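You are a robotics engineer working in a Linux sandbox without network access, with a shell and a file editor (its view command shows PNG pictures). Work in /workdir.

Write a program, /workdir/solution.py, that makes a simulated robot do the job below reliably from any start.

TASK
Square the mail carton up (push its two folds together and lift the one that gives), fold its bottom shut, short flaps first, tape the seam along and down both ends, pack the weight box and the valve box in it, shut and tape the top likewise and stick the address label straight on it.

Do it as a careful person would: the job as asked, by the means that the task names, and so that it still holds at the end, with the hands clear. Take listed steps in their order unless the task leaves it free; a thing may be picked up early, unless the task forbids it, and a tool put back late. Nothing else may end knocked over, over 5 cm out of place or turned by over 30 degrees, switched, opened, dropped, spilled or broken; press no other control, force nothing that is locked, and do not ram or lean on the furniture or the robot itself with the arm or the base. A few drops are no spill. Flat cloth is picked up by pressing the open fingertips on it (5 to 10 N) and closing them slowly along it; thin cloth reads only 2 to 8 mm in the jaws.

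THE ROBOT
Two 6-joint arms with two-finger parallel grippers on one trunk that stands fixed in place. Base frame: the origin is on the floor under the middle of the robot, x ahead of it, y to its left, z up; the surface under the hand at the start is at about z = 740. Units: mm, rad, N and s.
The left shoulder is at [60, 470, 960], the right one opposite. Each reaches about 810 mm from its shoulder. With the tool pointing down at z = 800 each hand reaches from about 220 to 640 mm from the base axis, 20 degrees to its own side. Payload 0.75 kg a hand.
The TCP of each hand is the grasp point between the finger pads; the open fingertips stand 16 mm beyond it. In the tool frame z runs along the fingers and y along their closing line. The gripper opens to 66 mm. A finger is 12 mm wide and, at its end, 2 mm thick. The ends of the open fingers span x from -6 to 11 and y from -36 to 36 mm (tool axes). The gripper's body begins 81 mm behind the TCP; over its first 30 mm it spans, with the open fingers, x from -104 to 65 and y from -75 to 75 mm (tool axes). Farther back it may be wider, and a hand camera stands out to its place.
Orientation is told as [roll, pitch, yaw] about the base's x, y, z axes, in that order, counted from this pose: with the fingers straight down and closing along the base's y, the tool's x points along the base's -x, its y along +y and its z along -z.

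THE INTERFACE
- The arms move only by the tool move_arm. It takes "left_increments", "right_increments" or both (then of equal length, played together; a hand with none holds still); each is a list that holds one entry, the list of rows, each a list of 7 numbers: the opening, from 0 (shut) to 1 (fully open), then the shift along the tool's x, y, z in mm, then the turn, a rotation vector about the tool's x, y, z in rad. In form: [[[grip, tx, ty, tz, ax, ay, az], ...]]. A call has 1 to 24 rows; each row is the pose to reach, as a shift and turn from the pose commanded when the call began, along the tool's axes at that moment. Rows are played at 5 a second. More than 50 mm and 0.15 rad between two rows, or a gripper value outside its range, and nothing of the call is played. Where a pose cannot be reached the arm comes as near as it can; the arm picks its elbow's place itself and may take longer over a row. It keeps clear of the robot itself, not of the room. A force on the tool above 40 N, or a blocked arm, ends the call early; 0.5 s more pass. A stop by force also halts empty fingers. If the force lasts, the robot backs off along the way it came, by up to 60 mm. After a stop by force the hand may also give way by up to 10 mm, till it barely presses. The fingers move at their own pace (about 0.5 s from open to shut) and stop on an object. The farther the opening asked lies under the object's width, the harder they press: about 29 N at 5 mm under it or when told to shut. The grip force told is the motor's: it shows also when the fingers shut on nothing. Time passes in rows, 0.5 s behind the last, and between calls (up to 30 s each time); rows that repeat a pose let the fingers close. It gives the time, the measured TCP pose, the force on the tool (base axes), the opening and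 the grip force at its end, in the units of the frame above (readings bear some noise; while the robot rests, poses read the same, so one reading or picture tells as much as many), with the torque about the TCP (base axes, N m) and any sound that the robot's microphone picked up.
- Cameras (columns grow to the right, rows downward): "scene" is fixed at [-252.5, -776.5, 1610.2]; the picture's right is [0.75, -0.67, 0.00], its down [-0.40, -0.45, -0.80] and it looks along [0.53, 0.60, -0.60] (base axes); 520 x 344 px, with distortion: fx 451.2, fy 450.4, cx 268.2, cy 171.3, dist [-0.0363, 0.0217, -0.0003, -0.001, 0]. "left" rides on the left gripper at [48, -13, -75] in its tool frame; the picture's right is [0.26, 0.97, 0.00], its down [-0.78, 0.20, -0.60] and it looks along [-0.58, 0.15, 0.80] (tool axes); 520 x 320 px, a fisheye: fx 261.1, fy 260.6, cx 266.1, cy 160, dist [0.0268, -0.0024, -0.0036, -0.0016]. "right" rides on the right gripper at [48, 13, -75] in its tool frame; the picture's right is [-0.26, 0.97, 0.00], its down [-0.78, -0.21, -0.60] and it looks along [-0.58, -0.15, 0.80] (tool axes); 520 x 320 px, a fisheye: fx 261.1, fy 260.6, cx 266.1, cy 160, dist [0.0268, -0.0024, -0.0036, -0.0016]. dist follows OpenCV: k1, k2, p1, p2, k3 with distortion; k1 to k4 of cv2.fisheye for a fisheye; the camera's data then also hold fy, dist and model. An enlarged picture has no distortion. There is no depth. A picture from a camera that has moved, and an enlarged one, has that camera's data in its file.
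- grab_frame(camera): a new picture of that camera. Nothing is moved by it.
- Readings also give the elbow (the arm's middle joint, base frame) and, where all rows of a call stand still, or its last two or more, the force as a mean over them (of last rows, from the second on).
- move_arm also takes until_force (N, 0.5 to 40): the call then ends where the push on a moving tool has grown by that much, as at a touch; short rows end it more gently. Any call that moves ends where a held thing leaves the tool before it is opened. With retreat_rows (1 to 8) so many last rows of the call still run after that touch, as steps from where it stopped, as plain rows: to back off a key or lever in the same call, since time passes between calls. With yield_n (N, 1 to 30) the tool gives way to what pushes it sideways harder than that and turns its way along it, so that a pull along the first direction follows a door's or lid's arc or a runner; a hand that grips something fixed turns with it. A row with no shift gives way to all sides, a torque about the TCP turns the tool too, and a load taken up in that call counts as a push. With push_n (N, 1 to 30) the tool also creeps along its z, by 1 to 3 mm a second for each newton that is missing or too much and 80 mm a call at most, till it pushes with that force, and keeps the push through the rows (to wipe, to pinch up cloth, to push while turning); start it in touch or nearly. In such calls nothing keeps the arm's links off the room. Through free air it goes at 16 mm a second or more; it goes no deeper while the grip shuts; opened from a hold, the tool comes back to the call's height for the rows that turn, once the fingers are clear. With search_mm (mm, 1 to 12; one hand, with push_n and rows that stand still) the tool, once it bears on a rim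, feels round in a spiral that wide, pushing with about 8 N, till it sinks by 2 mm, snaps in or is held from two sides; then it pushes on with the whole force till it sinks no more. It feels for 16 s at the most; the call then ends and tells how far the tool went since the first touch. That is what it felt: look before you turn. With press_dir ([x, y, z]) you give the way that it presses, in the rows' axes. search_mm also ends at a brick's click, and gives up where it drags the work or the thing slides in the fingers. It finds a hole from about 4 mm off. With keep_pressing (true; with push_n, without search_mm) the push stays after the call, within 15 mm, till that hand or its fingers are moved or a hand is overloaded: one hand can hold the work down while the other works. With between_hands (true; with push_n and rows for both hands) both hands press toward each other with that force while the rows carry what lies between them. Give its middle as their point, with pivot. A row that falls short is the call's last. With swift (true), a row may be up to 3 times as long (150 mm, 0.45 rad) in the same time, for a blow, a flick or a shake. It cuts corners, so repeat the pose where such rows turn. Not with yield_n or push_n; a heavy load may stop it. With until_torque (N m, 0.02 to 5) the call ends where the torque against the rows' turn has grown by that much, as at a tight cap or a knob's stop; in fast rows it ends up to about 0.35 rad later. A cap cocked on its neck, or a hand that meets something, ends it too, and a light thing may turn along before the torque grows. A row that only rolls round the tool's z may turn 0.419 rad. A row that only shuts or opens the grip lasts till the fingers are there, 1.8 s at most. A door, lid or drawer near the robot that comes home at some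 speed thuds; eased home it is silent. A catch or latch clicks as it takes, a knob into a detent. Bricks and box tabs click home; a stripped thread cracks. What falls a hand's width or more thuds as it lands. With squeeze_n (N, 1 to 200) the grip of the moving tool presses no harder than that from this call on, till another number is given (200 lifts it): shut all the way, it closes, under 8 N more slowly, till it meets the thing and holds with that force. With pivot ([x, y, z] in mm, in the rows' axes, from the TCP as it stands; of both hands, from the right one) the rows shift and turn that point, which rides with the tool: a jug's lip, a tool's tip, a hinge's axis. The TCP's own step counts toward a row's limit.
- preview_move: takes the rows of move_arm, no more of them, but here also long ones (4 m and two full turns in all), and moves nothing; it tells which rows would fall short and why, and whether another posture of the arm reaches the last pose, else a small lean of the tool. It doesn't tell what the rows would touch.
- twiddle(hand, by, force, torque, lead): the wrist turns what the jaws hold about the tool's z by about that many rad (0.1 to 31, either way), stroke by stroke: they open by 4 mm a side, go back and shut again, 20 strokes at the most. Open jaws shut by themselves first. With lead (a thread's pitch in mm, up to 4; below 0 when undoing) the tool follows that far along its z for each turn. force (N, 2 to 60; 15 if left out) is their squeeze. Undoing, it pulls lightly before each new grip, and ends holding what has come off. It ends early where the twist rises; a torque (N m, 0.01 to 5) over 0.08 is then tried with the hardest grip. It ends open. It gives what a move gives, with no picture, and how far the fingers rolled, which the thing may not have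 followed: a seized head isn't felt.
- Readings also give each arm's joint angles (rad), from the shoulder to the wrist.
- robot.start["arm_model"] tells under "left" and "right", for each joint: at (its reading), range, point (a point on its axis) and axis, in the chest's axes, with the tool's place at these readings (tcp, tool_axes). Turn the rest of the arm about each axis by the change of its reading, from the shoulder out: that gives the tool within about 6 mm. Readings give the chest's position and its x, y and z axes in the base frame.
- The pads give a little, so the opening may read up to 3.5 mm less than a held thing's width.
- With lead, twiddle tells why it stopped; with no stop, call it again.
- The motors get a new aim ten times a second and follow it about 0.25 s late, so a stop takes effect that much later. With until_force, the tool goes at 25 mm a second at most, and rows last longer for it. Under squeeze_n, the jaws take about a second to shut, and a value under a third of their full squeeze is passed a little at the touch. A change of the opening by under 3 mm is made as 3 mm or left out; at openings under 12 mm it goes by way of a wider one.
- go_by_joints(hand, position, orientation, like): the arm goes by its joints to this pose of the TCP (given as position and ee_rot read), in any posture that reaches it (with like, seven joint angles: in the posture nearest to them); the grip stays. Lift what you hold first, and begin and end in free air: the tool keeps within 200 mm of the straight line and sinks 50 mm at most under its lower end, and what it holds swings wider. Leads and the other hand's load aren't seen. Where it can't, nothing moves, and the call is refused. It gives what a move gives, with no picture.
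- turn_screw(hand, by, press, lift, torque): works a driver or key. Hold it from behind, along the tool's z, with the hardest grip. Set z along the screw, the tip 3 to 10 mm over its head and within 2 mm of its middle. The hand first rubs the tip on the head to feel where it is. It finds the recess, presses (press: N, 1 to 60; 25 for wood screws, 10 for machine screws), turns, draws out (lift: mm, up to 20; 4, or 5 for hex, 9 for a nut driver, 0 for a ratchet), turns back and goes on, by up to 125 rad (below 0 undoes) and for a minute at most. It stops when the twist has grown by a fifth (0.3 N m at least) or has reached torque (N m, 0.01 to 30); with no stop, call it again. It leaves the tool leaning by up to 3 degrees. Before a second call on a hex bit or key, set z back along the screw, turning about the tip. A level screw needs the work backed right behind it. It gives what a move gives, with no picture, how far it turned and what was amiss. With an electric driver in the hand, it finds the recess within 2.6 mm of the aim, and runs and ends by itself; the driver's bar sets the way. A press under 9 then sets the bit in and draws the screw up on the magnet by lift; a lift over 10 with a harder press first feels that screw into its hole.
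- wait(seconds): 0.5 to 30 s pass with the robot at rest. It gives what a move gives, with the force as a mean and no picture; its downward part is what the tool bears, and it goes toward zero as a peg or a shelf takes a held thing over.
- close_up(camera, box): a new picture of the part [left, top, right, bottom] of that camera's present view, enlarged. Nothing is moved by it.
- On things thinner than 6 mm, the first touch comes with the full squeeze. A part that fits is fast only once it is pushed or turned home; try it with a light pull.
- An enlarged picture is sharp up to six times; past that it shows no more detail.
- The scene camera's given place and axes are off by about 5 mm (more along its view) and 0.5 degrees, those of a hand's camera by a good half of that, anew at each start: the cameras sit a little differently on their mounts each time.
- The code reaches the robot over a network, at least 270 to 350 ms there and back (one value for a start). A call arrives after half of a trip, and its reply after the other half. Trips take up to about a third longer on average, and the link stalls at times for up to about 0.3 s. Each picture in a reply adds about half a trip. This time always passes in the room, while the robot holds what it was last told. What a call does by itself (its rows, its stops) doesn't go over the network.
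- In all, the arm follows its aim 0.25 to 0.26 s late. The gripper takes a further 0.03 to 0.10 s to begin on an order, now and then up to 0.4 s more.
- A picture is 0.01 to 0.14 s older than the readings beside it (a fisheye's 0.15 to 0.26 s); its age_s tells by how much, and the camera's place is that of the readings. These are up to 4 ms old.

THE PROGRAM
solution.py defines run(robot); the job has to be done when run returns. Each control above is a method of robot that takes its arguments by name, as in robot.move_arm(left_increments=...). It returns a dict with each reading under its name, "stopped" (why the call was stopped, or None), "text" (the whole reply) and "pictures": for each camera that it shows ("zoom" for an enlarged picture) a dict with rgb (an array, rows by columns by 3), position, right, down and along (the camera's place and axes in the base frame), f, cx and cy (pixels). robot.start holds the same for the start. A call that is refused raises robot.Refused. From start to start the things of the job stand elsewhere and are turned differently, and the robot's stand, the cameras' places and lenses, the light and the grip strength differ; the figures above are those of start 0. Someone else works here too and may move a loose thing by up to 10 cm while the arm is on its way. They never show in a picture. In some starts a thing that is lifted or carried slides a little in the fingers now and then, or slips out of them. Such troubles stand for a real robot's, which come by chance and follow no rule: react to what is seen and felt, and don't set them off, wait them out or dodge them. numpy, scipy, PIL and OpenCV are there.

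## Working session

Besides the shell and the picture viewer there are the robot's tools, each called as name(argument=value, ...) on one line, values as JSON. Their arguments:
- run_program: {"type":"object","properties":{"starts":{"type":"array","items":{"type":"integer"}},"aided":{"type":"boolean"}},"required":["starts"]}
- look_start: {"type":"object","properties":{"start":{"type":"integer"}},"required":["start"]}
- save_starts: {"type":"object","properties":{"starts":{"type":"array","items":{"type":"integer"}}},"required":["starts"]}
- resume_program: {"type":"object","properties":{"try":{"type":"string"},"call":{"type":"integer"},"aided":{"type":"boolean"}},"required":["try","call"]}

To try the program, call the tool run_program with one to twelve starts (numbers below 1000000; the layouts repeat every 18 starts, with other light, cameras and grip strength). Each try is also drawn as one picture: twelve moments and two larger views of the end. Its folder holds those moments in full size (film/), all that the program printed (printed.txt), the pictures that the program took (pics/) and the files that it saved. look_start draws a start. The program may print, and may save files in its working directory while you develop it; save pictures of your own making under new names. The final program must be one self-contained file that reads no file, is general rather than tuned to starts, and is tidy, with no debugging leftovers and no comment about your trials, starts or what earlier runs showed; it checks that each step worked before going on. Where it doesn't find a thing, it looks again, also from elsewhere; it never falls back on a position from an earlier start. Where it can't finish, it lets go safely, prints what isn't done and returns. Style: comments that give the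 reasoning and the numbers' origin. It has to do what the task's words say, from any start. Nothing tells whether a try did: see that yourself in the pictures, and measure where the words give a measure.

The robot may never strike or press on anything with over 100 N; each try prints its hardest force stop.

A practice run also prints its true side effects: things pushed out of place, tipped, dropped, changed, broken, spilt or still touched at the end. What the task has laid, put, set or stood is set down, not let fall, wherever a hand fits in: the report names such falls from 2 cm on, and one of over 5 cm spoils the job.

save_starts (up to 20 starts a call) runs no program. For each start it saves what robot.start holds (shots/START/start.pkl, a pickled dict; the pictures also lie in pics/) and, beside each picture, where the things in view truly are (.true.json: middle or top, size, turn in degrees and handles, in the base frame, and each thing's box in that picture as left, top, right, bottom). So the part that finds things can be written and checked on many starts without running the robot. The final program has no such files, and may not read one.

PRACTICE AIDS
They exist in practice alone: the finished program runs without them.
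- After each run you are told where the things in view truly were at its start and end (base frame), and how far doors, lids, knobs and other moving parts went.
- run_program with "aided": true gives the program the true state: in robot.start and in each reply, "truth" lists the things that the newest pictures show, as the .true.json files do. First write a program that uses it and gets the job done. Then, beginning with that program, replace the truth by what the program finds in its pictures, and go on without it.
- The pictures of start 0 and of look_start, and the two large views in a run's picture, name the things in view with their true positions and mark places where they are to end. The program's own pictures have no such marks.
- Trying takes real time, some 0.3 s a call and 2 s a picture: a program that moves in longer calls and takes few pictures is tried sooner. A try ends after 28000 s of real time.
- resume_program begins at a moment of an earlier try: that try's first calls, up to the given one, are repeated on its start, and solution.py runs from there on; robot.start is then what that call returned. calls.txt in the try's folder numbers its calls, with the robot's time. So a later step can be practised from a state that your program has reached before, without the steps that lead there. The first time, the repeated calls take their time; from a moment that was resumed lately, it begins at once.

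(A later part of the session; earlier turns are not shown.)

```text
truly, at the start (base frame, mm): mail carton middle [390.0, -115.0, 742.0], turned -90.0 degrees; weight box middle [392.0, 224.0, 758.0], turned 154.0 degrees; mail carton inside top [345.0, -115.0, 828.0], turned -90.0 degrees; valve box middle [342.0, 80.0, 760.0], turned 106.0 degrees; address label middle [515.0, 130.0, 815.0], turned -90.0 degrees; mail carton back wall middle [390.0, -285.0, 752.0], turned to 178.0 degrees (shut 90.0, open 0.0); mail carton left wall middle [390.0, -80.0, 749.0], turned to 2.0 degrees (shut 90.0, open 0.0); mail carton back bottom flap middle [296.0, -285.0, 752.0], turned to 0.0 degrees (shut 90.0, open 0.0); mail carton front bottom flap middle [296.0, -115.0, 742.0], turned to 0.0 degrees (shut 90.0, open 0.0); mail carton left bottom flap middle [300.0, -80.0, 749.0], turned to 0.0 degrees (shut 90.0, open 0.0); mail carton back top flap middle [484.0, -285.0, 752.0], turned to 0.0 degrees (shut 90.0, open 0.0); mail carton front top flap middle [484.0, -115.0, 742.0], turned to 0.0 degrees (shut 90.0, open 0.0); mail carton right wall middle [390.0, -320.0, 745.0], turned to 2.0 degrees (shut 90.0, open 0.0); mail carton left top flap middle [480.0, -80.0, 749.0], turned to 0.0 degrees (shut 90.0, open 0.0); mail carton right bottom flap middle [300.0, -320.0, 745.0], turned to -0.0 degrees (shut 90.0, open 0.0); mail carton right top flap middle [480.0, -320.0, 745.0], turned to -0.0 degrees (shut 90.0, open 0.0)
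truly, at the end (base frame, mm): mail carton middle [482.0, -167.0, 792.0], turned -66.0 degrees; address label middle [444.0, -186.0, 845.0], turned -155.0 degrees; red tape gun middle [375.0, -556.0, 769.0], turned 9.0 degrees; mail carton right top flap middle [436.0, -277.0, 837.0], turned to 93.0 degrees (shut 90.0, open 0.0); mail carton right wall middle [454.0, -316.0, 792.0], turned to 88.6 degrees (shut 90.0, open 0.0); mail carton back top flap middle [365.0, -225.0, 843.0], turned to 90.3 degrees (shut 90.0, open 0.0); mail carton back wall middle [326.0, -243.0, 792.0], turned to 91.4 degrees (shut 90.0, open 0.0); mail carton front top flap middle [443.0, -185.0, 843.0], turned to 90.3 degrees (shut 90.0, open 0.0)
truly, parts that move: mail carton back wall turns from 90 (shut) to 0 (open) degrees: 178 at the start, 45.5 to 178 on the way, 91.4 at the end; mail carton left wall turns from 90 (shut) to 0 (open) degrees: 2 at the start, 2 to 134.5 on the way, 88.6 at the end; mail carton back bottom flap turns from 90 (shut) to 0 (open) degrees: 0 at the start, 0 to 90.4 on the way, 90 at the end; mail carton front bottom flap turns from 90 (shut) to 0 (open) degrees: 0 at the start, 0 to 90.4 on the way, 90 at the end; mail carton left bottom flap turns from 90 (shut) to 0 (open) degrees: 0 at the start, 0 to 147.2 on the way, 89.7 at the end; mail carton back top flap turns from 90 (shut) to 0 (open) degrees: 0 at the start, -42.5 to 90.4 on the way, 90.3 at the end; mail carton front top flap turns from 90 (shut) to 0 (open) degrees: 0 at the start, -42.9 to 90.4 on the way, 90.3 at the end; mail carton right wall turns from 90 (shut) to 0 (open) degrees: 2 at the start, 2 to 134.5 on the way, 88.6 at the end

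start 85: the program ran to its end; ended at 1180 s after 475 calls; force stops 2, the hardest at 63 N; side effects: none; picture: runs/088_start85/film.png
truly, at the start (base frame, mm): mail carton middle [414.0, 18.0, 742.0], turned -109.0 degrees; weight box middle [336.0, 238.0, 758.0], turned -97.0 degrees; mail carton inside top [372.0, 32.0, 828.0], turned -109.0 degrees; valve box middle [222.0, 144.0, 760.0], turned -97.0 degrees; address label middle [439.0, 237.0, 815.0], turned -67.0 degrees; mail carton back wall middle [360.0, -143.0, 752.0], turned to 178.0 degrees (shut 90.0, open 0.0); mail carton back bottom flap middle [271.0, -113.0, 752.0], turned to 0.0 degrees (shut 90.0, open 0.0); mail carton front bottom flap middle [325.0, 48.0, 742.0], turned to 0.0 degrees (shut 90.0, open 0.0); mail carton left wall middle [425.0, 52.0, 749.0], turned to 2.0 degrees (shut 90.0, open 0.0); mail carton left bottom flap middle [340.0, 80.0, 749.0], turned to 0.0 degrees (shut 90.0, open 0.0); label feeder middle [463.0, 247.0, 777.0], turned -67.0 degrees; mail carton back top flap middle [449.0, -173.0, 752.0], turned to 0.0 degrees (shut 90.0, open 0.0); mail carton front top flap middle [503.0, -12.0, 742.0], turned to 0.0 degrees (shut 90.0, open 0.0); mail carton left top flap middle [510.0, 23.0, 749.0], turned to 0.0 degrees (shut 90.0, open 0.0); red tape gun middle [337.0, -403.0, 769.0], turned 17.0 degrees; leaflet middle [750.0, -130.0, 873.0], turned -91.0 degrees
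truly, at the end (base frame, mm): mail carton middle [480.0, -173.0, 792.0], turned -69.0 degrees; weight box middle [394.0, -209.0, 762.0], turned -158.0 degrees; mail carton inside top [399.0, -205.0, 748.0], turned -69.0 degrees; valve box middle [218.0, 140.0, 760.0], turned -100.0 degrees; address label middle [439.0, 238.0, 815.0], turned -68.0 degrees; red tape gun middle [357.0, -543.0, 769.0], turned 15.0 degrees; mail carton right top flap middle [444.0, -320.0, 882.0], turned to 0.0 degrees (shut 90.0, open 0.0); label feeder middle [463.0, 247.0, 777.0], turned -68.0 degrees; mail carton back top flap middle [305.0, -246.0, 883.0], turned to -21.4 degrees (shut 90.0, open 0.0); mail carton right wall middle [444.0, -320.0, 792.0], turned to 88.6 degrees (shut 90.0, open 0.0); mail carton back wall middle [320.0, -240.0, 792.0], turned to 91.4 degrees (shut 90.0, open 0.0); mail carton right bottom flap middle [428.0, -280.0, 746.0], turned to 90.4 degrees (shut 90.0, open 0.0)
truly, parts that move: mail carton back wall turns from 90 (shut) to 0 (open) degrees: 178 at the start, 45.3 to 178 on the way, 91.4 at the end; mail carton back bottom flap turns from 90 (shut) to 0 (open) degrees: 0 at the start, 0 to 90.4 on the way, 90.3 at the end; mail carton front bottom flap turns from 90 (shut) to 0 (open) degrees: 0 at the start, 0 to 90.5 on the way, 90.3 at the end; mail carton left wall turns from 90 (shut) to 0 (open) degrees: 2 at the start, 2 to 134.7 on the way, 88.6 at the end; mail carton left bottom flap turns from 90 (shut) to 0 (open) degrees: 0 at the start, 0 to 147 on the way, 90.1 at the end; mail carton back top flap turns from 90 (shut) to 0 (open) degrees: 0 at the start, -41.4 to 0.5 on the way, -21.4 at the end; mail carton front top flap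 turns from 90 (shut) to 0 (open) degrees: 0 at the start, -41.7 to 1.1 on the way, -21.6 at the end; mail carton left top flap turns from 90 (shut) to 0 (open) degrees: 0 at the start, 0 to 0 on the way, -0 at the end
Trouble: an arm was stopped on its way.
Trouble: a hand is not free.
Trouble: the valve box is not to be seen.
Trouble: the valve box is not to be seen.
Trouble: the valve box is not to be seen.
Trouble: the valve box is not to be seen.
Trouble: the valve box is not to be seen.
```

```bash
cd /workdir; grep -n "TROUBLE\|^== \|^=====" runs/088_start85/log.txt | cut -c1-200 | head -30; awk '/===== .*aside/,/===== .*lay the/' runs/088_start85/log.txt | cut -c1-190 | head -90
```

```text
1:===== 0 find the things cpu 0
46:===== 1 put the boxes aside cpu 7
82:@ TROUBLE an arm was stopped on its way ['clear_boxes:132', 'carry:111', 'follow:32', 'move:-1272', 'play:-1310', 'go_on:-1304'] 
90:@ TROUBLE a hand is not free ['check:-1540'] 
95:===== 2 lay the carton out cpu 13
143:===== 3 square the carton up cpu 81
177:===== 4 stand it on end cpu 83
202:===== 5 fold the short bottom flaps cpu 84
225:===== 6 shut and tape the bottom cpu 86
343:===== 7 turn it upright cpu 99
396:===== 8 spread the top flaps cpu 114
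426:===== 9 pack the weight box cpu 116
490:===== 10 pack the valve box cpu 122
496:@ TROUBLE the valve box is not to be seen ['pack:136', 'put_inside:156', 'look:-61', 'check:-1540'] 
509:@ TROUBLE the valve box is not to be seen ['pack:136', 'put_inside:156', 'look:-61', 'check:-1540'] 
522:@ TROUBLE the valve box is not to be seen ['pack:136', 'put_inside:156', 'look:-61', 'check:-1540'] 
535:@ TROUBLE the valve box is not to be seen ['pack:136', 'put_inside:156', 'look:-61', 'check:-1540'] 
548:@ TROUBLE the valve box is not to be seen ['pack:136', 'put_inside:156', 'look:-61', 'check:-1540'] 
552:===== FAILED
554:===== END
===== 1 put the boxes aside cpu 7
44 120 take_box:66/close_in:45 l[328 193 854] e[0 1 -2] F[-5 6 1] g66.1 | C[414, 18, 742] y-19 t0 bb0 fb0 ft0 lb0 lt0 lw2 rb-0
45 120 grab:left take_box:66/close_in:46
46 120 clos:scene take_box:66/close_in:46
@ look weight box [333 240 83] err [-3. 2.2 0. ] n144 w0.01 s0.2 |
47 123 close_in:47/follow:32 l[327 191 800] e[0 -1 -1] F[2 -2 3] g66.1
48 123 grab:left take_box:66/close_in:49
49 123 clos:scene take_box:66/close_in:49
@ look weight box [333 240 83] err [-3.4 2.1 0.1] n176 w0.01 s0.2 |
50 125 take_box:67/follow:32 l[327 193 798] e[0 1 -3] F[-1 2 1] g66.1
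51 127 take_box:67/follow:32 l[328 196 771] e[1 1 -2] F[0 -2 3] g66.1
52 130 carry:110/take_box:69 l[328 197 771] e[1 1 -2] F[0 -1 3] g54.6
53 131 take_box:71/follow:32 l[327 200 774] e[0 4 -7] F[2 -4 -10] g54.6
54 137 carry:111/follow:32 l[320 494 778] e[-1 -1 -5] F[8 0 -8] g54.3 | C[414, 18, 742] y-19 t0 fb0 lb0
55 139 carry:111/follow:32 l[319 547 779] e[-1 -2 -2] F[-6 -4 3] g54.3 | C[414, 18, 742] y-19 t0
56 140 set_down:80/follow:32 l[321 549 772] e[1 -1 0] F[-4 -2 12] g54.3
57 143 carry:112/set_down:83 l[321 548 772] e[1 -1 0] F[-1 0 0] g66.1
58 145 set_down:84/follow:32 l[320 549 859] e[0 0 -4] F[0 0 -7] g66.1
@ carry weight box {'goal': array([365. , 549.4,   0. ]), 'grasp': Grasp(shift=-45, pitch=0.15, turn=0, lean=0), 'back': 0, 'up': 10} 4.134808113292774
59 152 take_box:66/close_in:45 l[236 138 870] e[0 1 -1] F[2 -1 3] g66.1 | C[414, 18, 742] y-19 t0 bb0 fb0 ft0 lb0 lt0 lw2 rb-0
60 152 grab:left take_box:66/close_in:46
61 152 clos:scene take_box:66/close_in:46
@ look valve box [219 146 82] err [-3.2 2.3 -0.7] n114 w0.02 s0.3 |
62 154 close_in:47/follow:32 l[236 138 814] e[-1 0 -2] F[1 -2 3] g66.1
63 156 take_box:66/close_in:48 l[238 138 814] e[1 0 -2] F[-4 7 2] g66.1
64 157 take_box:66/close_in:48 l[235 138 813] e[-1 1 -2] F[5 -6 -6] g66.1
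65 158 take_box:66/close_in:48 l[237 138 816] e[0 1 0] F[5 -9 -4] g66.1
66 158 grab:left take_box:66/close_in:49
67 158 clos:scene take_box:66/close_in:49
@ look valve box [219 147 83] err [-2.9 3.3 0.2] n155 w0.01 s0.4 |
68 160 take_box:67/follow:32 l[237 139 816] e[0 0 0] F[6 -8 -3] g66.1
69 163 take_box:67/follow:32 l[221 146 778] e[2 -1 1] F[3 -2 4] g66.1
70 166 carry:110/take_box:69 l[220 146 778] e[1 -1 1] F[1 -1 5] g58.0
71 168 take_box:71/follow:32 l[220 148 795] e[1 1 -1] F[5 -7 -6] g54.6
72 171 carry:111/follow:32 l[266 172 797] e[0 0 0] F[-1 1 0] g20.2 STOPPED stopped in row 7 (left hand): the held thing left the tool; the commanded pose is now the
@ carry valve box {'goal': array([300. , 369.4,   0. ]), 'grasp': Grasp(shift=0, pitch=0.15, turn=0, lean=0.45), 'back': -40, 'up': 10} -4.109068562335692
@ TROUBLE an arm was stopped on its way ['clear_boxes:132', 'carry:111', 'follow:32', 'move:-1272', 'play:-1310', 'go_on:-1304'] 
73 175 attempt:635/recover:612 l[216 141 802] e[0 0 0] F[-1 2 2] g29.7 STOPPED stopped in row 18 (left hand): the force on the tool passed its limit at 63 N (the reading
74 176 recover:617/back_out:586 r[328 -555 1052] e[-1 1 -2] F[-2 1 -5] g66.1
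75 178 recover:617/back_out:586 l[238 141 838] e[3 5 -10] F[-1 1 -6] g0.0
76 179 recover:620/put_back:593 l[222 151 828] e[3 4 -9] F[6 -8 -4] g0.0
77 183 recover:620/put_back:594 l[221 150 795] e[0 0 0] F[0 1 7] g0.0 STOPPED stopped in row 13 (left hand): the force on the tool passed its limit at 44 N (the reading
78 187 recover:624/rest:40 l[329 426 1046] e[-1 -1 -2] F[8 -2 3] g0.0
79 188 recover:624/rest:40 r[329 -554 1049] e[0 0 -1] F[5 -3 4] g66.1
@ TROUBLE a hand is not free ['check:-1540'] 
80 189 recover:617/back_out:586 r[328 -553 1059] e[-1 1 0] F[-6 2 -5] g66.1
81 190 recover:617/back_out:586 l[327 427 1054] e[-1 0 -3] F[2 0 -5] g0.0
82 192 recover:624/rest:40 l[328 426 1047] e[-1 -1 -2] F[7 -2 1] g65.8
83 193 recover:624/rest:40 r[329 -554 1050] e[0 0 0] F[6 -2 3] g66.1
===== 2 lay the carton out cpu 13
```

```bash
cd /workdir; grep -n "TROUBLE\|look carton" runs/088_start61/log.txt | tail -18 | cut -c1-230
```

```text
381:@ look carton [398 -207 22 0 1 -21 -22] err [-1.9 -0.5 -0.6] n560 w0.00 s0.3 | K[400 -206 792] y23 t90 bb90 bt-23 fb90 ft-21 lb91 lt-0 lw90 rb91 rt0
411:@ look carton [398 -207 22 0 0 -21 -23] err [-2.1 -0.4 -0.6] n490 w0.00 s0.5 | K[400 -206 792] y23 t90 bb90 bt-23 fb90 ft-21 lb91 lt-0 lw90 rb91 rt0
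433:@ look carton [457 -343 22 1 -1 -21 -23] err [-3.1 1.3 -0.7] n253 w0.00 s0.8 | K[460 -344 792] y23 t90 bb90 bt-23 fb90 ft-21 lb91 lt1 lw90 rb91 rt0
434:@ TROUBLE the carton has moved ['pack:136', 'put_inside:165', 'glance:-46'] 
456:@ look carton [457 -345 22 0 1 -22 -22] err [-3. -1.2 -0.4] n522 w0.00 s0.4 | K[460 -344 792] y23 t90 bb90 bt-23 ft-21 lb91 lt1 lw90 rb91 rt0
477:@ look carton [457 -345 23 0 1 -21 -23] err [-2.5 -0.7 -0.1] n483 w0.00 s0.4 | K[460 -344 792] y23 t90 bb90 bt-23 fb90 ft-21 lb91 lt1 lw90 rb91 rt0
521:@ look carton [457 -345 22 0 1 -22 -23] err [-3.2 -0.6 -0.5] n542 w0.00 s0.4 | K[460 -344 792] y23 t90 bb90 bt-23 fb90 ft-21 lb91 lt1 lw90 rb91 rt0
540:@ look carton [457 -345 23 0 1 -21 -23] err [-2.3 -0.8 -0.1] n499 w0.00 s0.4 | K[460 -344 792] y23 t90 bb90 bt-23 fb90 ft-21 lb91 lt1 lw90 rb91 rt0
554:@ look carton [457 -345 22 0 1 -21 -23] err [-2.8 -1. -0.7] n625 w0.00 s0.3 | K[460 -344 792] y23 t90 bb90 bt-23 fb90 ft-21 lb90 lt1 lw90 rb90 rt0
555:@ TROUBLE a place is out of reach ['fold_short:339', 'bring:227', 'handle:208', 'close_in:45', 'approach:-205', 'check:-1540'] 
565:@ look carton [457 -345 22 0 1 -22 -23] err [-2.6 -1.2 -0.6] n635 w0.00 s0.3 | K[460 -344 792] y23 t90 bb90 bt-23 fb90 ft-21 lb90 lt1 lw90 rt0
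566:@ TROUBLE a place is out of reach ['fold_short:339', 'bring:227', 'handle:208', 'close_in:45', 'approach:-205', 'check:-1540'] 
576:@ look carton [457 -346 22 0 2 -22 -23] err [-2.6 -1.4 -0.5] n603 w0.00 s0.4 | K[460 -344 792] y23 t90 bb90 bt-23 fb90 ft-21 lb90 lt1 lw90 rt0
577:@ TROUBLE a place is out of reach ['fold_short:339', 'bring:227', 'handle:208', 'close_in:45', 'approach:-205', 'check:-1540'] 
587:@ look carton [457 -345 22 0 1 -21 -23] err [-2.8 -0.8 -0.7] n634 w0.00 s0.3 | K[460 -344 792] y23 t90 bb90 bt-23 fb90 ft-21 lb90 lt1 lw90 rb90 rt0
588:@ TROUBLE a place is out of reach ['fold_short:339', 'bring:227', 'handle:208', 'close_in:45', 'approach:-205', 'check:-1540'] 
598:@ look carton [457 -345 22 0 1 -22 -23] err [-2.7 -0.8 -0.7] n623 w0.00 s0.3 | K[460 -344 792] y23 t90 bb90 bt-23 fb90 ft-21 lb90 lt1 lw90 rt0
599:@ TROUBLE a place is out of reach ['fold_short:339', 'bring:227', 'handle:208', 'close_in:45', 'approach:-205', 'check:-1540'] 
```

```bash
cd /workdir; sed -n 408,458p runs/088_start61/log.txt | cut -c1-200; grep -n "def find" -A32 src/2_see.py; grep -n "def search" -A28 src/2_see.py
```

```text
359 859 grab:right pack:136/put_inside:160
360 859 grab:left pack:136/put_inside:160
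361 859 clos:scene pack:136/put_inside:160
@ look carton [398 -207 22 0 0 -21 -23] err [-2.1 -0.4 -0.6] n490 w0.00 s0.5 | K[400 -206 792] y23 t90 bb90 bt-23 fb90 ft-21 lb91 lt-0 lw90 rb91 rt0
362 867 take_box:66/close_in:45 r[285 -1 846] e[0 -1 3] F[0 1 4] g65.9
363 867 grab:right take_box:66/close_in:46
364 867 clos:scene take_box:66/close_in:46 | K[400 -206 792] y23 t90 bb90 bt-23 fb90 ft-21 lb91 lt-0 lw90
@ look weight box [283 2 0] err [-1.1 0. -0. ] n224 w0.01 s0.3 |
365 870 close_in:47/follow:32 r[285 1 803] e[0 1 2] F[1 2 4] g65.9
366 871 take_box:66/close_in:48 r[285 -1 800] e[0 -1 -1] F[1 2 2] g65.9
367 871 grab:right take_box:66/close_in:49
368 871 clos:scene take_box:66/close_in:49
@ look weight box [283 2 0] err [-0.5 -0.2 0.2] n237 w0.01 s0.3 |
369 873 take_box:67/follow:32 r[284 2 802] e[0 0 1] F[-5 -12 1] g65.9
370 875 take_box:67/follow:32 r[284 1 772] e[0 -1 -1] F[0 1 3] g65.9
371 878 put_inside:161/take_box:69 r[283 1 772] e[0 0 -1] F[1 2 4] g54.4
372 879 take_box:71/follow:32 r[281 -1 784] e[-3 -3 -9] F[0 0 -9] g54.4
373 885 put_inside:162/follow:32 r[343 -92 964] e[-2 -1 -9] F[7 11 -4] g54.4 | K[409 -226 792] y23 t90 bb90 bt-23 fb90 ft-21 lb91 lt1 lw90
374 888 put_inside:162/follow:32 r[392 -209 966] e[-2 -1 -6] F[8 8 -4] g54.4 | K[459 -343 792] y23 t90 bb90 bt-23 fb90 ft-21 lb91 lt1 lw90
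375 889 pack:136/put_inside:164 r[393 -210 968] e[-1 -2 -4] F[0 1 -9] g54.4 | K[460 -344 792] y23 t90 bb90 bt-23 fb90 ft-21 lb91 lt1 lw90
376 890 pack:136/put_inside:164 r[395 -208 975] e[0 0 2] F[0 0 -9] g54.4
377 891 pack:136/put_inside:164 r[395 -209 974] e[1 0 1] F[8 7 -3] g54.4
378 891 grab:left pack:136/put_inside:165
379 891 grab:right pack:136/put_inside:165 | K[460 -344 792] y23 t90 bb90 bt-23 fb90 ft-21 lb91 lt1 lw90 rb91 rt0
380 891 clos:scene pack:136/put_inside:165
@ look carton [457 -343 22 1 -1 -21 -23] err [-3.1 1.3 -0.7] n253 w0.00 s0.8 | K[460 -344 792] y23 t90 bb90 bt-23 fb90 ft-21 lb91 lt1 lw90 rb91 rt0
@ TROUBLE the carton has moved ['pack:136', 'put_inside:165', 'glance:-46'] 
381 898 attempt:635/recover:612 r[308 -14 954] e[0 0 2] F[1 1 -1] g54.4 | K[460 -344 792] y23 t90 bb90 bt-23 fb90 ft-21 lb91 lt1 lw90
382 904 attempt:635/recover:612 r[286 6 786] e[3 4 13] F[0 -1 13] g54.4
383 907 attempt:635/recover:612 r[287 3 807] e[2 3 6] F[4 11 -4] g65.6
384 908 recover:617/back_out:586 r[290 4 822] e[3 1 6] F[0 -1 -5] g65.6
385 909 recover:617/back_out:586 l[331 424 1054] e[1 1 -1] F[-3 -1 -5] g65.9
386 910 recover:624/rest:40 l[331 424 1045] e[0 1 -2] F[7 -2 4] g65.9
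387 916 recover:624/rest:40 r[260 -534 1111] e[-1 1 1] F[7 -1 4] g65.6 | K[460 -344 792] y23 t90 bb90 bt-23 ft-21 lt1 rb91 rt0
388 918 recover:624/rest:40 r[328 -555 1054] e[0 1 3] F[0 -1 4] g65.6 | K[460 -344 792] y23 t90 bb90 bt-23 fb90 ft-21 lt1 lw90 rb91 rt0
389 920 attempt:631/pack:135 r[350 -411 971] e[2 0 4] F[1 1 3] g65.6 | K[460 -344 792] y23 t90 bb90 bt-23 ft-21 lb91 lt1 lw90 rb91 rt0
390 920 grab:right attempt:631/pack:135
@ inside weight box False
391 923 put_inside:155/rest:40 r[329 -556 1052] e[2 1 2] F[2 1 -5] g65.6 | K[460 -344 792] y23 t90 bb90 bt-23 fb90 ft-21 lt1 lw90 rb91 rt0
392 927 pack:136/put_inside:156 l[187 39 889] e[1 0 -1] F[-2 8 0] g65.9 | K[460 -344 792] y23 t90 bb90 bt-23 ft-21 lt1 lw90 rb91 rt0
393 927 grab:left pack:136/put_inside:156
394 927 clos:scene pack:136/put_inside:156
@ look weight box [284 7 0] err [-1.5 -1.2 0.3] n283 w0.01 s0.3 |
395 932 put_inside:159/rest:40 l[332 423 1045] e[1 0 -2] F[7 -1 1] g65.9 | K[460 -344 792] y23 t90 bb90 bt-23 fb90 ft-21 lt1 lw90 rb91 rt0
396 935 pack:136/put_inside:160 r[319 -431 1048] e[1 -2 3] F[8 0 3] g65.6 | K[460 -344 792] y23 t90 bb90 bt-23 ft-21 lb91 lt1 lw90 rb91 rt0
397 935 grab:right pack:136/put_inside:160
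398 935 grab:left pack:136/put_inside:160
399 935 clos:scene pack:136/put_inside:160
@ look carton [457 -345 22 0 1 -22 -22] err [-3. -1.2 -0.4] n522 w0.00 s0.4 | K[460 -344 792] y23 t90 bb90 bt-23 ft-21 lb91 lt1 lw90 rb91 rt0
400 941 take_box:66/close_in:45 r[286 9 851] e[2 3 8] F[0 2 2] g65.6 | K[460 -344 792] y23 t90 bb90 bt-23 fb90 ft-21 lb91 lt1 lw90
401 941 grab:right take_box:66/close_in:46
275:def find(views, model, guesses, spread):
276-    """The fit that most points agree with, from each guess and from a search round the first."""
277-    x = guesses[0]
278-    turns = np.arange(-7, 8) if len(x) > 3 else np.arange(-14, 15)      # a small thing may have spun
279-    moved_to = search(views, lambda p: model(np.r_[p, x[3:]]), x[2] + 0.11 * turns, around(x, 160))
280-    fits = [fit(views, lambda x: [model(x)], guess, spread) for guess in [*guesses, np.r_[moved_to, x[3:]]]]
281-    return max(fits, key=lambda f: f.points * (1 - f.wrong) ** 4)
282-
283-
284-def sure(found):
285-    return found.points > 40 and found.wrong < 0.12 and found.sigma[:2].max() < 2.5 and found.sigma[2] < 0.025
286-
287-
288-def around(p, radius):
289-    return np.linalg.norm(PLAN - p[:2], axis=2) < radius
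290-
291-
292-def depth(mask):
293-    """For each cell of the plan, how far inside the mask it lies; negative outside it."""
294-    inside, outside = (cv2.distanceTransform(np.uint8(m), cv2.DIST_L2, 5) for m in (mask, ~mask))
295-    return (inside - outside) * CELL
296-
297-
298-def on_plan(plan, points):
299-    cells = np.clip((points[:, :2] - PLAN[0, 0]) / CELL + 0.5, 0, vec(*plan.shape) - 1).astype(int)
300-    return plan[cells[:, 0], cells[:, 1]]
301-
302-
257:def search(views, model, yaws, zone):
258-    """Rough x, y and yaw of a thing: where, in the zone, its footprint best covers its colour."""
259-    body = model(vec(0, 0, 0))
260-    z = bounds(body)[0][2]
261-    own, table = votes(views, body.colour, z), votes(views, 'table', z)
262-    evidence = (own - table) / (own + table + 0.5)
263-    n = int(np.linalg.norm(corners(body)[..., :2], axis=2).max() / CELL) + 6
264-    best = []
265-    for yaw in yaws:
266-        inside = footprint(model(vec(0, 0, yaw)), vec(-n, -n) * CELL, (2 * n + 1,) * 2)
267-        ring = (cv2.dilate(np.uint8(inside), np.ones((9, 9))) > 0) & ~inside
268-        score = cv2.filter2D(evidence, -1, np.float32(inside / inside.sum() - 0.4 * ring / ring.sum()),
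269-                             borderType=cv2.BORDER_CONSTANT)
270-        score[~zone] = -9
271-        best.append((score.max(), *PLAN.reshape(-1, 2)[score.argmax()], yaw))
272-    return vec(*max(best)[1:])
273-
274-
275-def find(views, model, guesses, spread):
276-    """The fit that most points agree with, from each guess and from a search round the first."""
277-    x = guesses[0]
278-    turns = np.arange(-7, 8) if len(x) > 3 else np.arange(-14, 15)      # a small thing may have spun
279-    moved_to = search(views, lambda p: model(np.r_[p, x[3:]]), x[2] + 0.11 * turns, around(x, 160))
280-    fits = [fit(views, lambda x: [model(x)], guess, spread) for guess in [*guesses, np.r_[moved_to, x[3:]]]]
281-    return max(fits, key=lambda f: f.points * (1 - f.wrong) ** 4)
282-
283-
284-def sure(found):
285-    return found.points > 40 and found.wrong < 0.12 and found.sigma[:2].max() < 2.5 and found.sigma[2] < 0.025
```

```bash
cd /workdir; grep -h "@ TROUBLE" runs/08[0-8]_start*/log.txt runs/07[4-9]_start*/log.txt | sed 's/\[.*//' | sort | uniq -c | sort -rn; grep -H -B1 "TROUBLE the carton has moved\|TROUBLE the label has\|TROUBLE the tape gun has" runs/0[78]*_start*/log.txt | cut -c1-200; grep -B12 -A3 "TROUBLE the weight box is not" runs/088_start72/log.txt | cut -c1-170
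```

```text
     36 @ TROUBLE a place is out of reach 
     34 @ TROUBLE the tape did not take all along 
     32 @ TROUBLE an arm was stopped on its way 
     19 @ TROUBLE the weight box has moved 
     14 @ TROUBLE the fold did not give 
     14 @ TROUBLE an arm fell short 
     12 @ TROUBLE the valve box is not to be seen 
     12 @ TROUBLE dropped on purpose 
     10 @ TROUBLE it found no way there; nothing moved 
      9 @ TROUBLE the carton did not slide along 
      8 @ TROUBLE the carton is not to be seen 
      7 @ TROUBLE the valve box has moved 
      5 @ TROUBLE there is no way to take the valve box 
      5 @ TROUBLE the tape gun is not to be seen in the hand 
      5 @ TROUBLE the tape gun is not to be seen 
      4 @ TROUBLE there is no free place 
      4 @ TROUBLE the carton has moved 
      3 @ TROUBLE the weight box is not in the hand 
      3 @ TROUBLE the long flaps did not fold 
      3 @ TROUBLE something moved during the survey 
      2 @ TROUBLE the weight box is not to be seen 
      1 @ TROUBLE the carton is not between the hands 
      1 @ TROUBLE the carton did not stay square 
      1 @ TROUBLE a hand is not free 
runs/082_start31/log.txt-@ look carton [418 -148 5 27] err [-5.7 -0.9 0.2] n547 w0.01 s0.3 | C[424, -147, 742] y5 t0 bb0 bt0 fb0 ft1 lb0 lt0 lw28 rb1 rt-0
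runs/082_start31/log.txt:@ TROUBLE the carton has moved ['square_up:275', 'close_in:45', 'glance:-36']
--
runs/083_start45/log.txt-@ look carton [417 -156 35 -4 -3 -8 -71] err [21.8 23.8 5.5] n52 w0.01 s1.4 | K[395 -180 901] y32 t62 bb0 bt-0 ft1 lb0 lt0 lw79 rb-0 rt0
runs/083_start45/log.txt:@ TROUBLE the carton has moved ['fold_short:328', 'bring:216', 'handle:196', 'close_in:45', 'glance:-36']
--
runs/083_start45/log.txt-@ look carton [417 -175 40 -10 8 0 -44] err [22.5 4.2 11.7] n54 w0.01 s2.0 | K[394 -179 901] y32 t62 bb0 bt-0 fb0 ft1 lb0 lt0 lw79 rb-0 rt0
runs/083_start45/log.txt:@ TROUBLE the carton has moved ['fold_short:328', 'bring:216', 'handle:196', 'close_in:45', 'glance:-36']
--
runs/088_start61/log.txt-@ look carton [457 -343 22 1 -1 -21 -23] err [-3.1 1.3 -0.7] n253 w0.00 s0.8 | K[460 -344 792] y23 t90 bb90 bt-23 fb90 ft-21 lb91 lt1 lw90 rb91 rt0
runs/088_start61/log.txt:@ TROUBLE the carton has moved ['pack:136', 'put_inside:165', 'glance:-46'] 
367 911 set_down:84/follow:32 l[283 0 862] e[-2 0 -1] F[0 2 -4] g65.9
@ carry weight box {'goal': array([285.,   0.,   0.]), 'grasp': Grasp(shift=0, pitch=0.15, turn=0, lean=0), 'back': 0, 'up': 10} 12.0
368 915 put_inside:159/rest:40 l[331 413 1051] e[2 -1 2] F[7 -2 2] g65.9 | K[403 -205 792] y24 t90 bt-22 rb92 rt0
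369 920 pack:136/put_inside:160 r[246 -274 1046] e[-1 -1 -1] F[6 5 4] g65.9 | K[402 -205 792] y24 t90 bb90 bt-22 fb90 ft-22 lb92 lt0 lw91 rb92 rt0
370 920 grab:right pack:136/put_inside:160
371 920 grab:left pack:136/put_inside:160
372 920 clos:scene pack:136/put_inside:160
@ look carton [397 -210 24 0 2 -22 -22] err [-5.2 -4.6 -0. ] n519 w0.00 s0.5 | K[402 -205 792] y24 t90 bb90 bt-22 fb90 ft-22 lb92 lt0 lw91 rb92 rt0
373 928 take_box:66/close_in:45 r[286 -1 844] e[1 -1 1] F[2 3 2] g65.9
374 928 grab:right take_box:66/close_in:46
375 928 clos:scene take_box:66/close_in:46 | K[402 -205 792] y24 t90 bb90 bt-22 fb90 ft-22 lb92 lt0 lw91 rb92
@ look weight box [282 -3 0] err [-2. -5.6 0.1] n200 w0.21 s0.3 |
@ TROUBLE the weight box is not to be seen ['pack:136', 'put_inside:161', 'take_box:66', 'close_in:46', 'glance:-49', 'check:-1540'] 
376 930 recover:617/back_out:586 r[285 -2 854] e[0 -1 -1] F[-2 -2 -5] g65.9
377 932 recover:617/back_out:586 l[331 414 1064] e[1 0 2] F[0 0 -5] g65.9
378 933 recover:624/rest:40 l[330 414 1052] e[1 0 3] F[7 -1 4] g65.9
--
386 952 clos:scene pack:136/put_inside:156
@ look weight box [281 -3 0] err [-2.5 -5.6 0. ] n184 w0.08 s0.3 |
387 957 put_inside:159/rest:40 l[329 413 1051] e[-1 -1 2] F[7 -2 2] g65.9 | K[403 -205 792] y24 t90 bt-22 rb92 rt0
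388 961 pack:136/put_inside:160 r[295 -339 1046] e[0 -1 -2] F[6 5 3] g65.9 | K[402 -205 792] y24 t90 bb90 bt-22 fb90 ft-22 lb92 lt0 lw91 rb92 rt0
389 961 grab:right pack:136/put_inside:160
390 961 grab:left pack:136/put_inside:160
391 961 clos:scene pack:136/put_inside:160
@ look carton [398 -211 24 0 1 -22 -23] err [-4.6 -5.8 -0.1] n550 w0.00 s0.5 | K[402 -205 792] y24 t90 bb90 bt-22 fb90 ft-22 lb92 lt0 lw91 rb92 rt0
392 968 take_box:66/close_in:45 r[284 -3 843] e[3 -1 0] F[-5 -11 1] g65.9
393 968 grab:right take_box:66/close_in:46
394 968 clos:scene take_box:66/close_in:46 | K[402 -205 792] y24 t90 bb90 bt-22 fb90 ft-22 lb92 lt0 lw91 rb92
@ look weight box [282 -3 0] err [-2.1 -5.9 0.1] n206 w0.21 s0.3 |
@ TROUBLE the weight box is not to be seen ['pack:136', 'put_inside:161', 'take_box:66', 'close_in:46', 'glance:-49', 'check:-1540'] 
395 971 recover:617/back_out:586 r[286 -4 854] e[3 -1 1] F[0 0 -4] g65.9
396 972 recover:617/back_out:586 l[328 414 1063] e[0 0 2] F[0 0 -6] g65.9
397 973 recover:624/rest:40 l[331 415 1052] e[1 1 3] F[2 -1 4] g65.9
```

```bash
cd /workdir; cat tools/roll.py; python3 tools/roll.py 088 2>&1 | cut -c1-200 | tail -32; cd tools; python3 u8.py '088_start*' 2>&1 | cut -c1-200 | grep F
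```

```text
"""roll.py RUN : true lateral place of the roller and sounds in each taping call"""
import re,glob,sys
for d in sorted(glob.glob(f'/workdir/runs/{sys.argv[1]}_start*')):
    s=''
    for l in open(d+'/log.txt'):
        m=re.search(r'ROLL\[([^\]]*)\] ax\[([^\]]*)\] est\[([^\]]*)\]',l)
        if l.startswith('@ held'): s+='H'+l.split('[')[1].split()[0]+' '
        if m and 'follow' in l:
            r,a,e=[[int(v) for v in g.split()] for g in m.groups()]
            h=l.split('heard:')[1].split('|')[0].split('ROLL')[0] if 'heard:' in l else ''
            if r[2]<100: s+='%d/%d%s '%(r[0],e[0],''.join(w.strip()[0] for w in h.split(',')) if h else '')
        if l.startswith('@ tape lies'): print(d[-2:],l[12],s); s=''
40 F H53.6 2/7 -1/4rr -3/5 -8/2rr -9/2r -12/2rr -11/6r -12/2rrr -11/4rr -12/1 -12/3 -5/5 -3/5 -7/3s 
40 T H54.1 5/9 4/10rr 5/13 2/9rr 0/10 0/10rrr 0/13rr 0/11rr -1/11rr 0/9 0/10 8/11r 6/11r 6/11s 
40 T H53.4 0/5 -5/5rsrsr -1/8 -9/4rr -8/3r -7/4rr -8/10rr -9/10rr -9/8rr -11/5 -12/5 -5/7r -3/7r -3/6srs 
61 T H52.6 4/5 3/4rr 5/7 2/5rr 2/5 -2/4rr 0/6rr -1/5rrr 0/3rr 0/4 0/4 5/3r 7/5r 6/4s 
64 T H51.4 8/8 5/5rr 5/6r 2/4rr 1/4 -3/5rr 0/6rr 2/5rr -1/5rrr 3/5 3/4 3/4r 5/5r 7/2s 
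64 T H52.5 5/8 2/4rr -1/4r -2/2rr -1/2 -4/2rr -4/7rr -5/3rr -5/3rrr -6/3 -5/3 3/4r 0/3rsr 3/3rs 
65 T H57.2 
65 T H54.4 3/6 -1/2rr 4/6r 3/3rr 2/2 -1/4rr -2/8rr -1/11rrr -1/9rr -2/7 -2/7 9/9r 7/9rsr 6/9rs 
66 T H53.9 4/5 3/3rr 6/7 5/6rr 6/6 3/6rr 1/8rr 2/6rrr 3/5rr 2/4 1/4 3/4r 4/6r 6/5s 
66 T H53.4 1/5 1/3rr 3/7 1/4rr 2/3 -2/4rr -2/8rr -1/8rrr -2/7rr -3/5 -2/6 5/5r 5/7rsr 6/7s 
68 T H51.8 12/8 10/7rr 8/7 5/5rr 6/4 1/4rr 6/7r 5/4rr 5/5rr 9/3 8/3 7/4r 7/2r 13/1s 
68 T H52.3 6/8 6/7rsrsr 5/7r 0/2rr 0/2 -4/1rr -3/6rr -5/3rr -1/3rr 1/2 -1/1 2/1r 3/1rsr 4/0rs 
69 T H51.2 10/7 6/6rr 5/6 4/3rr 2/2 1/2rr 1/6rrr 2/6rr 1/7rr 1/6 1/5 9/5r 13/7r 10/5s H49.7 10/8 7/6rr 7/7 5/5rrr 4/5 -4/6rr 1/9r -1/5rr -1/6rr 3/5r 2/4 5/5r 3/3r 9/1 8/2s 
69 T H53.2 5/9 1/5rsrsr 4/6r -1/3rr -3/2 -6/1rr -5/7rr -6/4rr -4/6rr -1/3 -1/4 -1/4r -1/3rsr 0/2rs 
70 F H51.6 9/6 7/5rr 8/6r 5/5rr 4/4 5/4rr 7/4rrr 10/7rr 10/4rr 15/4 14/3 15/5 15/6 15/4 
70 F H49.8 17/12 17/11 18/14 13/10rr 12/9 12/10rr 13/12rrr 13/13rr 13/10rr 13/9 13/10 15/10r 20/11 23/12s 
70 T H50.5 4/0 2/-4rr 5/-1 0/-4rr 0/-4 -2/-4rr -6/-1rr -6/-1rrr -5/-2rr -7/-3 -7/-4 -4/-4r -4/-3r 0/-5s 
70 T H51.1 9/7 8/6rr 13/9 5/4rrr 8/4 5/5rr 9/8rrr 8/10rr 7/8rr 4/5 4/6 4/7r 2/6rsr 8/6rs 
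71 T H49.9 9/6 6/5rr 8/7 4/2rr 2/3r 1/2rr 4/5rrr -1/6rr 0/5rr -1/4 1/5 1/4r 4/5r 6/4s 
71 T H49.7 1/6 2/6rrr 4/7 -3/3rrr -5/2 -2/3rr -4/6rr -4/7rrr -4/6rr -2/5 -2/3 -1/4r -1/4rsr 2/5rs 
72 T H50.1 12/7 12/5rr 12/7 0/2rr 0/2r -4/3rr -2/5r -6/3rrr -6/3rr 2/3 3/3 2/4r -2/4r -1/4s 
72 T H52.7 3/7 1/4rsrsr 3/7 -6/2rr -6/2r -7/2rr -7/7r -10/5rrr -8/5rr -7/4 -7/4 -6/5r -3/7rsr -5/5rs 
73 T H52.2 7/5 7/5rr 7/6 3/5rr 4/5 -1/5rr -1/8rr -3/6rr -6/5rrr -5/5 -4/4 -1/5r 0/6r 9/4s 
73 T H54.1 1/4 1/5rsrsr 4/7r 1/5rr 1/4 -1/4rr -2/10rr 0/7rr -2/8rrr -2/5 4/5r 0/6rsr 4/5rs 
85 T H51. 
8840 | F +100%:34/67 -100%:0/0 +100%:63/65 | T +100%:35/66 +100%:29/31 +100%:63/64 | T +100%:37/67 +100%:30/33 +100%:63/64
8870 | F +100%:52/61 -100%:0/0 +100%:29/32 | F +100%:40/57 -100%:0/0 +100%:36/39 | T +100%:45/56 +100%:61/63 +100%:22/25 | T +100%:16/62 +100%:23/25 +100%:33/35
```

```bash
cd /workdir; grep -B3 -A12 "STOPPED" runs/088_start69/log.txt runs/088_start68/log.txt | sed 's/runs.088_start//; s/log.txt//' | cut -c1-200; cat tools/u6.py; cd tools; python3 u6.py blue 088_start72 374 375
```

```text
69/-277 674 tape:450/follow:32 r[290 34 1017] e[7 -5 4] F[-3 5 -1] g22.7 heard: rip ROLL[13 137 -1] ax[1 -2] est[7 121 12]
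69/-278 680 tape:451/follow:32 r[322 -36 1117] e[-1 -3 2] F[0 3 -7] g21.8 heard: snap ROLL[10 163 46] ax[1 -2] est[5 155 49] | K[409 -211 876] y30 t90 bb90 bt-2 fb90 ft3 lb95 lt-0 lw90 rb95
69/-279 682 tape:451/follow:32 r[339 -72 1186] e[-2 -5 4] F[0 2 -8] g21.8 ROLL[9 158 113] ax[1 -2] est[4 151 114] | K[409 -211 876] y30 t90 bb90 bt-2 fb90 ft3 lb94 lt-0 lw90 rb95
69/:280 685 tape:452/follow:32 l[449 -91 940] e[0 0 0] F[9 -7 2] g0.0 r[372 -131 1198] e[0 0 0] F[-2 -2 -5] g21.8 ROLL[18 121 127] ax[2 -3] est[5 114 128] STOPPED stopped in row 8 (left hand): the hel
69/-@ TROUBLE an arm was stopped on its way ['seal:464', 'tape:452', 'follow:32', 'move:-1272', 'play:-1310', 'go_on:-1304'] 
69/-281 686 recover:617/back_out:586 r[368 -131 1201] e[1 1 -5] F[1 -1 -8] g21.8
69/-282 688 recover:617/back_out:586 l[455 -61 974] e[1 -1 -5] F[13 -12 -1] g0.0 | K[406 -213 876] y31 t90 bb90 bt-2 fb90 ft1 lb94 lt-0 lw90 rb94
69/-283 694 put_back:592/lay_gun:390 r[367 -454 1125] e[6 5 -3] F[7 0 1] g21.6
69/-284 700 put_back:592/lay_gun:390 r[371 -541 917] e[-1 1 -4] F[-1 -2 0] g21.6 | K[406 -213 876] y31 t90 bb90 bt-2 fb90 lb94 lt-0 lw90 rb94 rt0
69/-285 704 lay_gun:391/follow:32 r[376 -543 796] e[4 -1 0] F[-8 1 0] g21.8
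69/-286 706 put_back:592/lay_gun:393 r[373 -543 773] e[2 0 -1] F[0 0 2] g21.8
69/-287 708 put_back:592/lay_gun:397 r[373 -543 772] e[2 0 -2] F[-2 0 2] g59.9
69/-288 710 lay_gun:398/follow:32 r[374 -542 881] e[3 0 0] F[0 1 -6] g59.9
69/-289 714 recover:624/rest:40 l[334 426 1049] e[-1 -1 -2] F[7 -2 2] g65.8 | K[406 -213 876] y31 t90 bb90 bt-2 fb90 ft1 lb94 rb94 rt0
69/-290 720 recover:624/rest:40 r[331 -556 1052] e[3 0 0] F[2 0 -4] g65.8 | K[406 -213 876] y31 t90 bb90 fb90 ft1 lb94 rb94 rt0
69/-291 724 seal:457/bring:221 l[246 -82 985] e[1 -3 -1] F[-5 14 -4] g65.8 | K[406 -213 876] y31 t90 bb90 bt-2 fb90 ft1 lb94 lt-0 lw90 rb94
--
68/-254 604 take_gun:370/follow:32 r[494 -500 806] e[-1 0 0] F[8 -2 -3] g59.3
68/-255 606 take_gun:370/follow:32 r[495 -500 771] e[0 0 0] F[2 -1 3] g59.3
68/-256 610 seal:463/take_gun:372 r[494 -500 770] e[-1 0 -1] F[-1 1 2] g21.8
68/:257 613 take_gun:377/follow:32 r[494 -498 818] e[0 0 0] F[-2 2 0] g0.0 STOPPED stopped in row 8 (right hand): the held thing left the tool; the commanded pose is now the | K[401 -211 876] y34 t90 
68/-@ TROUBLE an arm was stopped on its way ['seal:463', 'take_gun:377', 'follow:32', 'move:-1272', 'play:-1310', 'go_on:-1304'] 
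68/-258 614 recover:617/back_out:586 r[493 -498 825] e[0 0 -3] F[-1 -1 -5] g0.0
68/-259 616 recover:617/back_out:586 l[362 -137 981] e[-1 0 -8] F[7 -14 0] g66.0 | K[401 -210 876] y34 t90 bb54 bt0 fb62 ft1 lb90 lt-0 lw89 rb93 rt0
68/-260 620 recover:624/rest:40 l[330 418 1050] e[0 -1 2] F[7 -2 2] g66.0 | K[419 -162 876] y17 t90 bb52 bt0 fb53 ft1 lb90 rb93 rt0
68/-261 625 recover:624/rest:40 r[407 -553 975] e[1 1 -3] F[6 -1 -1] g65.8 | K[419 -162 876] y17 t90 bb52 fb53 ft1 rb93 rt0
68/-262 629 recover:624/rest:40 r[331 -563 1048] e[1 0 -3] F[6 -2 0] g65.8 | K[419 -162 876] y17 t90 bb52 fb53 rb93 rt0
68/-263 633 seal:457/bring:221 l[238 -86 978] e[-1 1 -6] F[-4 14 -2] g66.0 | K[419 -162 876] y17 t90 bb52 bt0 fb53 ft1 lb90 lt-0 lw89 rb93 rt0
68/-264 636 seal:457/bring:221 r[306 -338 1038] e[2 -2 -1] F[5 3 3] g65.8
68/-265 636 grab:left seal:457/bring:221
68/-266 636 grab:right seal:457/bring:221
68/-267 636 clos:scene seal:457/bring:221
68/-@ look carton [421 -166 16 -1 90 53 54] err [2.4 -4. 0.1] n682 w0.02 s0.3 | K[419 -162 876] y17 t90 bb52 bt0 fb53 ft1 lb90 lt-0 lw89 rb93 rt0
from off import *
ims=[]
for run,ns in zip(sys.argv[2::2],sys.argv[3::2]):
    V,M,T=load(run,ns=eval('['+ns+']'))
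    for v in V: ims+=[overlay(v,(),[sys.argv[1]]),classes(v)]
mont(ims,4,0.7)
```

```bash
cd /workdir/tools; python3 u6.py blue 088_start72 374,375; cd ..; sed -n 1,125p src/2_see.py
```

```text
# ---------------------------------------------------------------------------- the vision

class Stand:
    """The scene camera's mount; `cal` holds its turn and shift."""
    SPREAD = np.r_[[0.009] * 3, [6] * 3]

    def __init__(self):
        self.cal = np.zeros(6)

    def place(self, view):
        return view.origin + self.cal[3:], turn(self.cal[:3]) @ view.axes


class View:
    """A picture, sorted into the colours of the things, and the camera that took it."""

    def __init__(self, picture, mount):
        self.mount = mount
        self.origin = np.array(picture['position'])
        self.axes = np.column_stack([picture[k] for k in ('right', 'down', 'along')])
        if isinstance(mount, Arm):
            p, R = mount.told
            self.q, self.origin, self.axes = mount.now, R.T @ (self.origin - p), R.T @ self.axes
        self.focal = vec(picture['f'], picture.get('fy', picture['f']))
        self.middle = vec(picture['cx'], picture['cy'])
        self.fisheye = picture.get('model') == 'fisheye'
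        k = np.r_[picture.get('dist', []), np.zeros(5)]
        self.dist = k[:4] if self.fisheye else k[:2]       # the other terms are under 0.3 px
        # Log colour ratios hardly change with the light. The cast is taken out by the teal table,
        # whose ratios are green/red 0.32 and blue/green -0.025.
        r, g, b = np.log(cv2.GaussianBlur(np.float32(picture['rgb']), (0, 0), 0.7) + 2).transpose(2, 0, 1)
        gr, bg = g - r, b - g
        teal = (gr > 0.19) & (np.abs(bg) < 0.17) & (g > 4.2)
        if teal.sum() > 1500:
            gr = gr - np.clip(np.median(gr[teal]) - 0.32, -0.04, 0.08)
            bg = bg - np.median(bg[teal]) - 0.025
        level = np.median(g[teal]) if teal.any() else 5.0
        self.hue = np.dstack([gr, bg, 0.1 * g])
        lit = g > 3.3
        white = (np.abs(gr) < 0.13) & (np.abs(bg + 0.01) < 0.1) & (g > min(level + 0.08, 5.48))
        # Overexposed yellow has as much blue as card has, but no more red than green.
        yellow = (bg < -0.5) | (g > 5.3) & (bg < np.minimum(2.3 * gr - 0.27, -0.18))
        self.mask = {'table': lit & (gr > 0.19) & (np.abs(bg + 0.025) < 0.15),
                     'card': lit & (gr < 0.08) & (gr > -0.55) & (bg < -0.17) & ~yellow,
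                     'yellow': lit & (gr < 0.15) & (gr > -0.35) & yellow,
                     'blue': lit & (gr > 0.2) & (bg > 0.24),
                     'red': lit & (gr < -0.5) & (bg > -0.3),
                     'white': filled(cv2.morphologyEx(np.uint8(white), cv2.MORPH_CLOSE, np.ones((3, 3))))}
        self.dark = (np.abs(gr) < 0.19) & (np.abs(bg) < 0.17) & (g < level - 0.3) | ~lit
        self.outlines = {}

    def place(self):
        return self.mount.place(self)

    def stretch(self, r):
        return 1 + sum(k * r ** (2 * i + 2) for i, k in enumerate(self.dist))

    def pixels(self, points):
        """Where points of the base frame show, and whether they are inside the picture."""
        origin, axes = self.place()
        d = (points - origin) @ axes
        off = np.hypot(d[:, 0], d[:, 1]) + 1e-9
        angle = np.minimum(np.arctan2(off, d[:, 2]), 1.3)
        r = angle if self.fisheye else np.tan(np.minimum(angle, 0.9))
        uv = self.middle + self.focal * d[:, :2] * (r * self.stretch(r) / off)[:, None]
        size = vec(*self.hue.shape[1::-1])
        return uv, (angle < 1.15) & ((uv > 1) & (uv < size - 2)).all(1)

    def rays(self, uv):
        """Unit rays of pixels, in the camera's axes."""
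        xy = (uv - self.middle) / self.focal
        r = seen = np.linalg.norm(xy, axis=1) + 1e-9
        for _ in range(6):
            r = seen / self.stretch(r)
        angle = r if self.fisheye else np.arctan(r)
        return np.column_stack([xy * (np.sin(angle) / seen)[:, None], np.cos(angle)])

    def sample(self, layer, points):
        """A layer of the picture, such as a mask, where the points show; 0 outside the picture."""
        uv, inside = self.pixels(points)
        u, v = np.where(inside[:, None], uv + 0.5, 0).astype(int).T
        return inside * layer[v, u]

    def outline(self, colour):
        """Rays along a colour's border and their outward directions.

        Only borders against what lies behind the thing count, so an arm in front adds no edge.
        """
        if colour not in self.outlines:
            mask = self.mask[colour]
            behind = {'white': ~mask, 'red': ~mask & ~self.dark}.get(colour, self.mask['table'])
            v, u = np.nonzero(mask & (cv2.erode(np.uint8(mask), np.ones((3, 3))) == 0))
            soft = cv2.GaussianBlur(np.float32(mask), (0, 0), 1.5)
            normal = unit(np.column_stack([-g[v, u] for g in np.gradient(soft)[::-1]]) + 1e-9)[::3]
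            uv = np.column_stack([u, v])[::3]
            steps = np.arange(-3, 4.6, 0.5)
            line = (uv[:, None] + steps[:, None] * normal[:, None]).transpose(2, 0, 1)[::-1]
            good = (map_coordinates(np.uint8(mask), line[:, :, :3], order=0).all(1)
                    & map_coordinates(np.uint8(behind), line[:, :, -2:], order=0).all(1))
            uv, normal = uv[good], normal[good]
            hue = np.dstack([map_coordinates(self.hue[..., c], line[:, good], order=1) for c in range(3)])
            hue = hue - hue[:, :1]
            share = np.einsum('nsc,nc->ns', hue, hue[:, -1]) / ((hue[:, -1] ** 2).sum(1)[:, None] + 1e-9)
            # The edge lies where the colour is half way over, to a fraction of a pixel.
            uv = uv + normal * (steps[-1] + 0.25 - 0.5 * np.clip(2 * share - 0.5, 0, 1).sum(1))[:, None]
            along = self.rays(uv + normal[:, ::-1] * (-1, 1)) - self.rays(uv)
            self.outlines[colour] = self.rays(uv), unit(np.cross(along, self.rays(uv)))
        return self.outlines[colour]


def filled(mask):
    outer = cv2.findContours(mask, cv2.RETR_EXTERNAL, cv2.CHAIN_APPROX_SIMPLE)[0]
    return cv2.drawContours(np.zeros_like(mask), outer, -1, 1, -1) > 0


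# A shape is a union of blocks: arrays of their middles, axes and half sizes.
Shape = namedtuple('Shape', 'middle axes half colour')
CORNERS = np.array([(x, y, z) for x in (-1, 1) for y in (-1, 1) for z in (-1, 1)], float)
EDGE_MIDDLES = np.array([np.roll((0, a, b), k) for k in range(3) for a in (-1, 1) for b in (-1, 1)], float)


def shape(blocks, p, R, colour=None):
    """Blocks given as (middle, axes, half sizes) in a thing's own frame, put at its pose."""
    middle, axes, half = (np.array(part, float) for part in zip(*blocks))
    return moved(Shape(middle, axes, half, colour), p, R)
```

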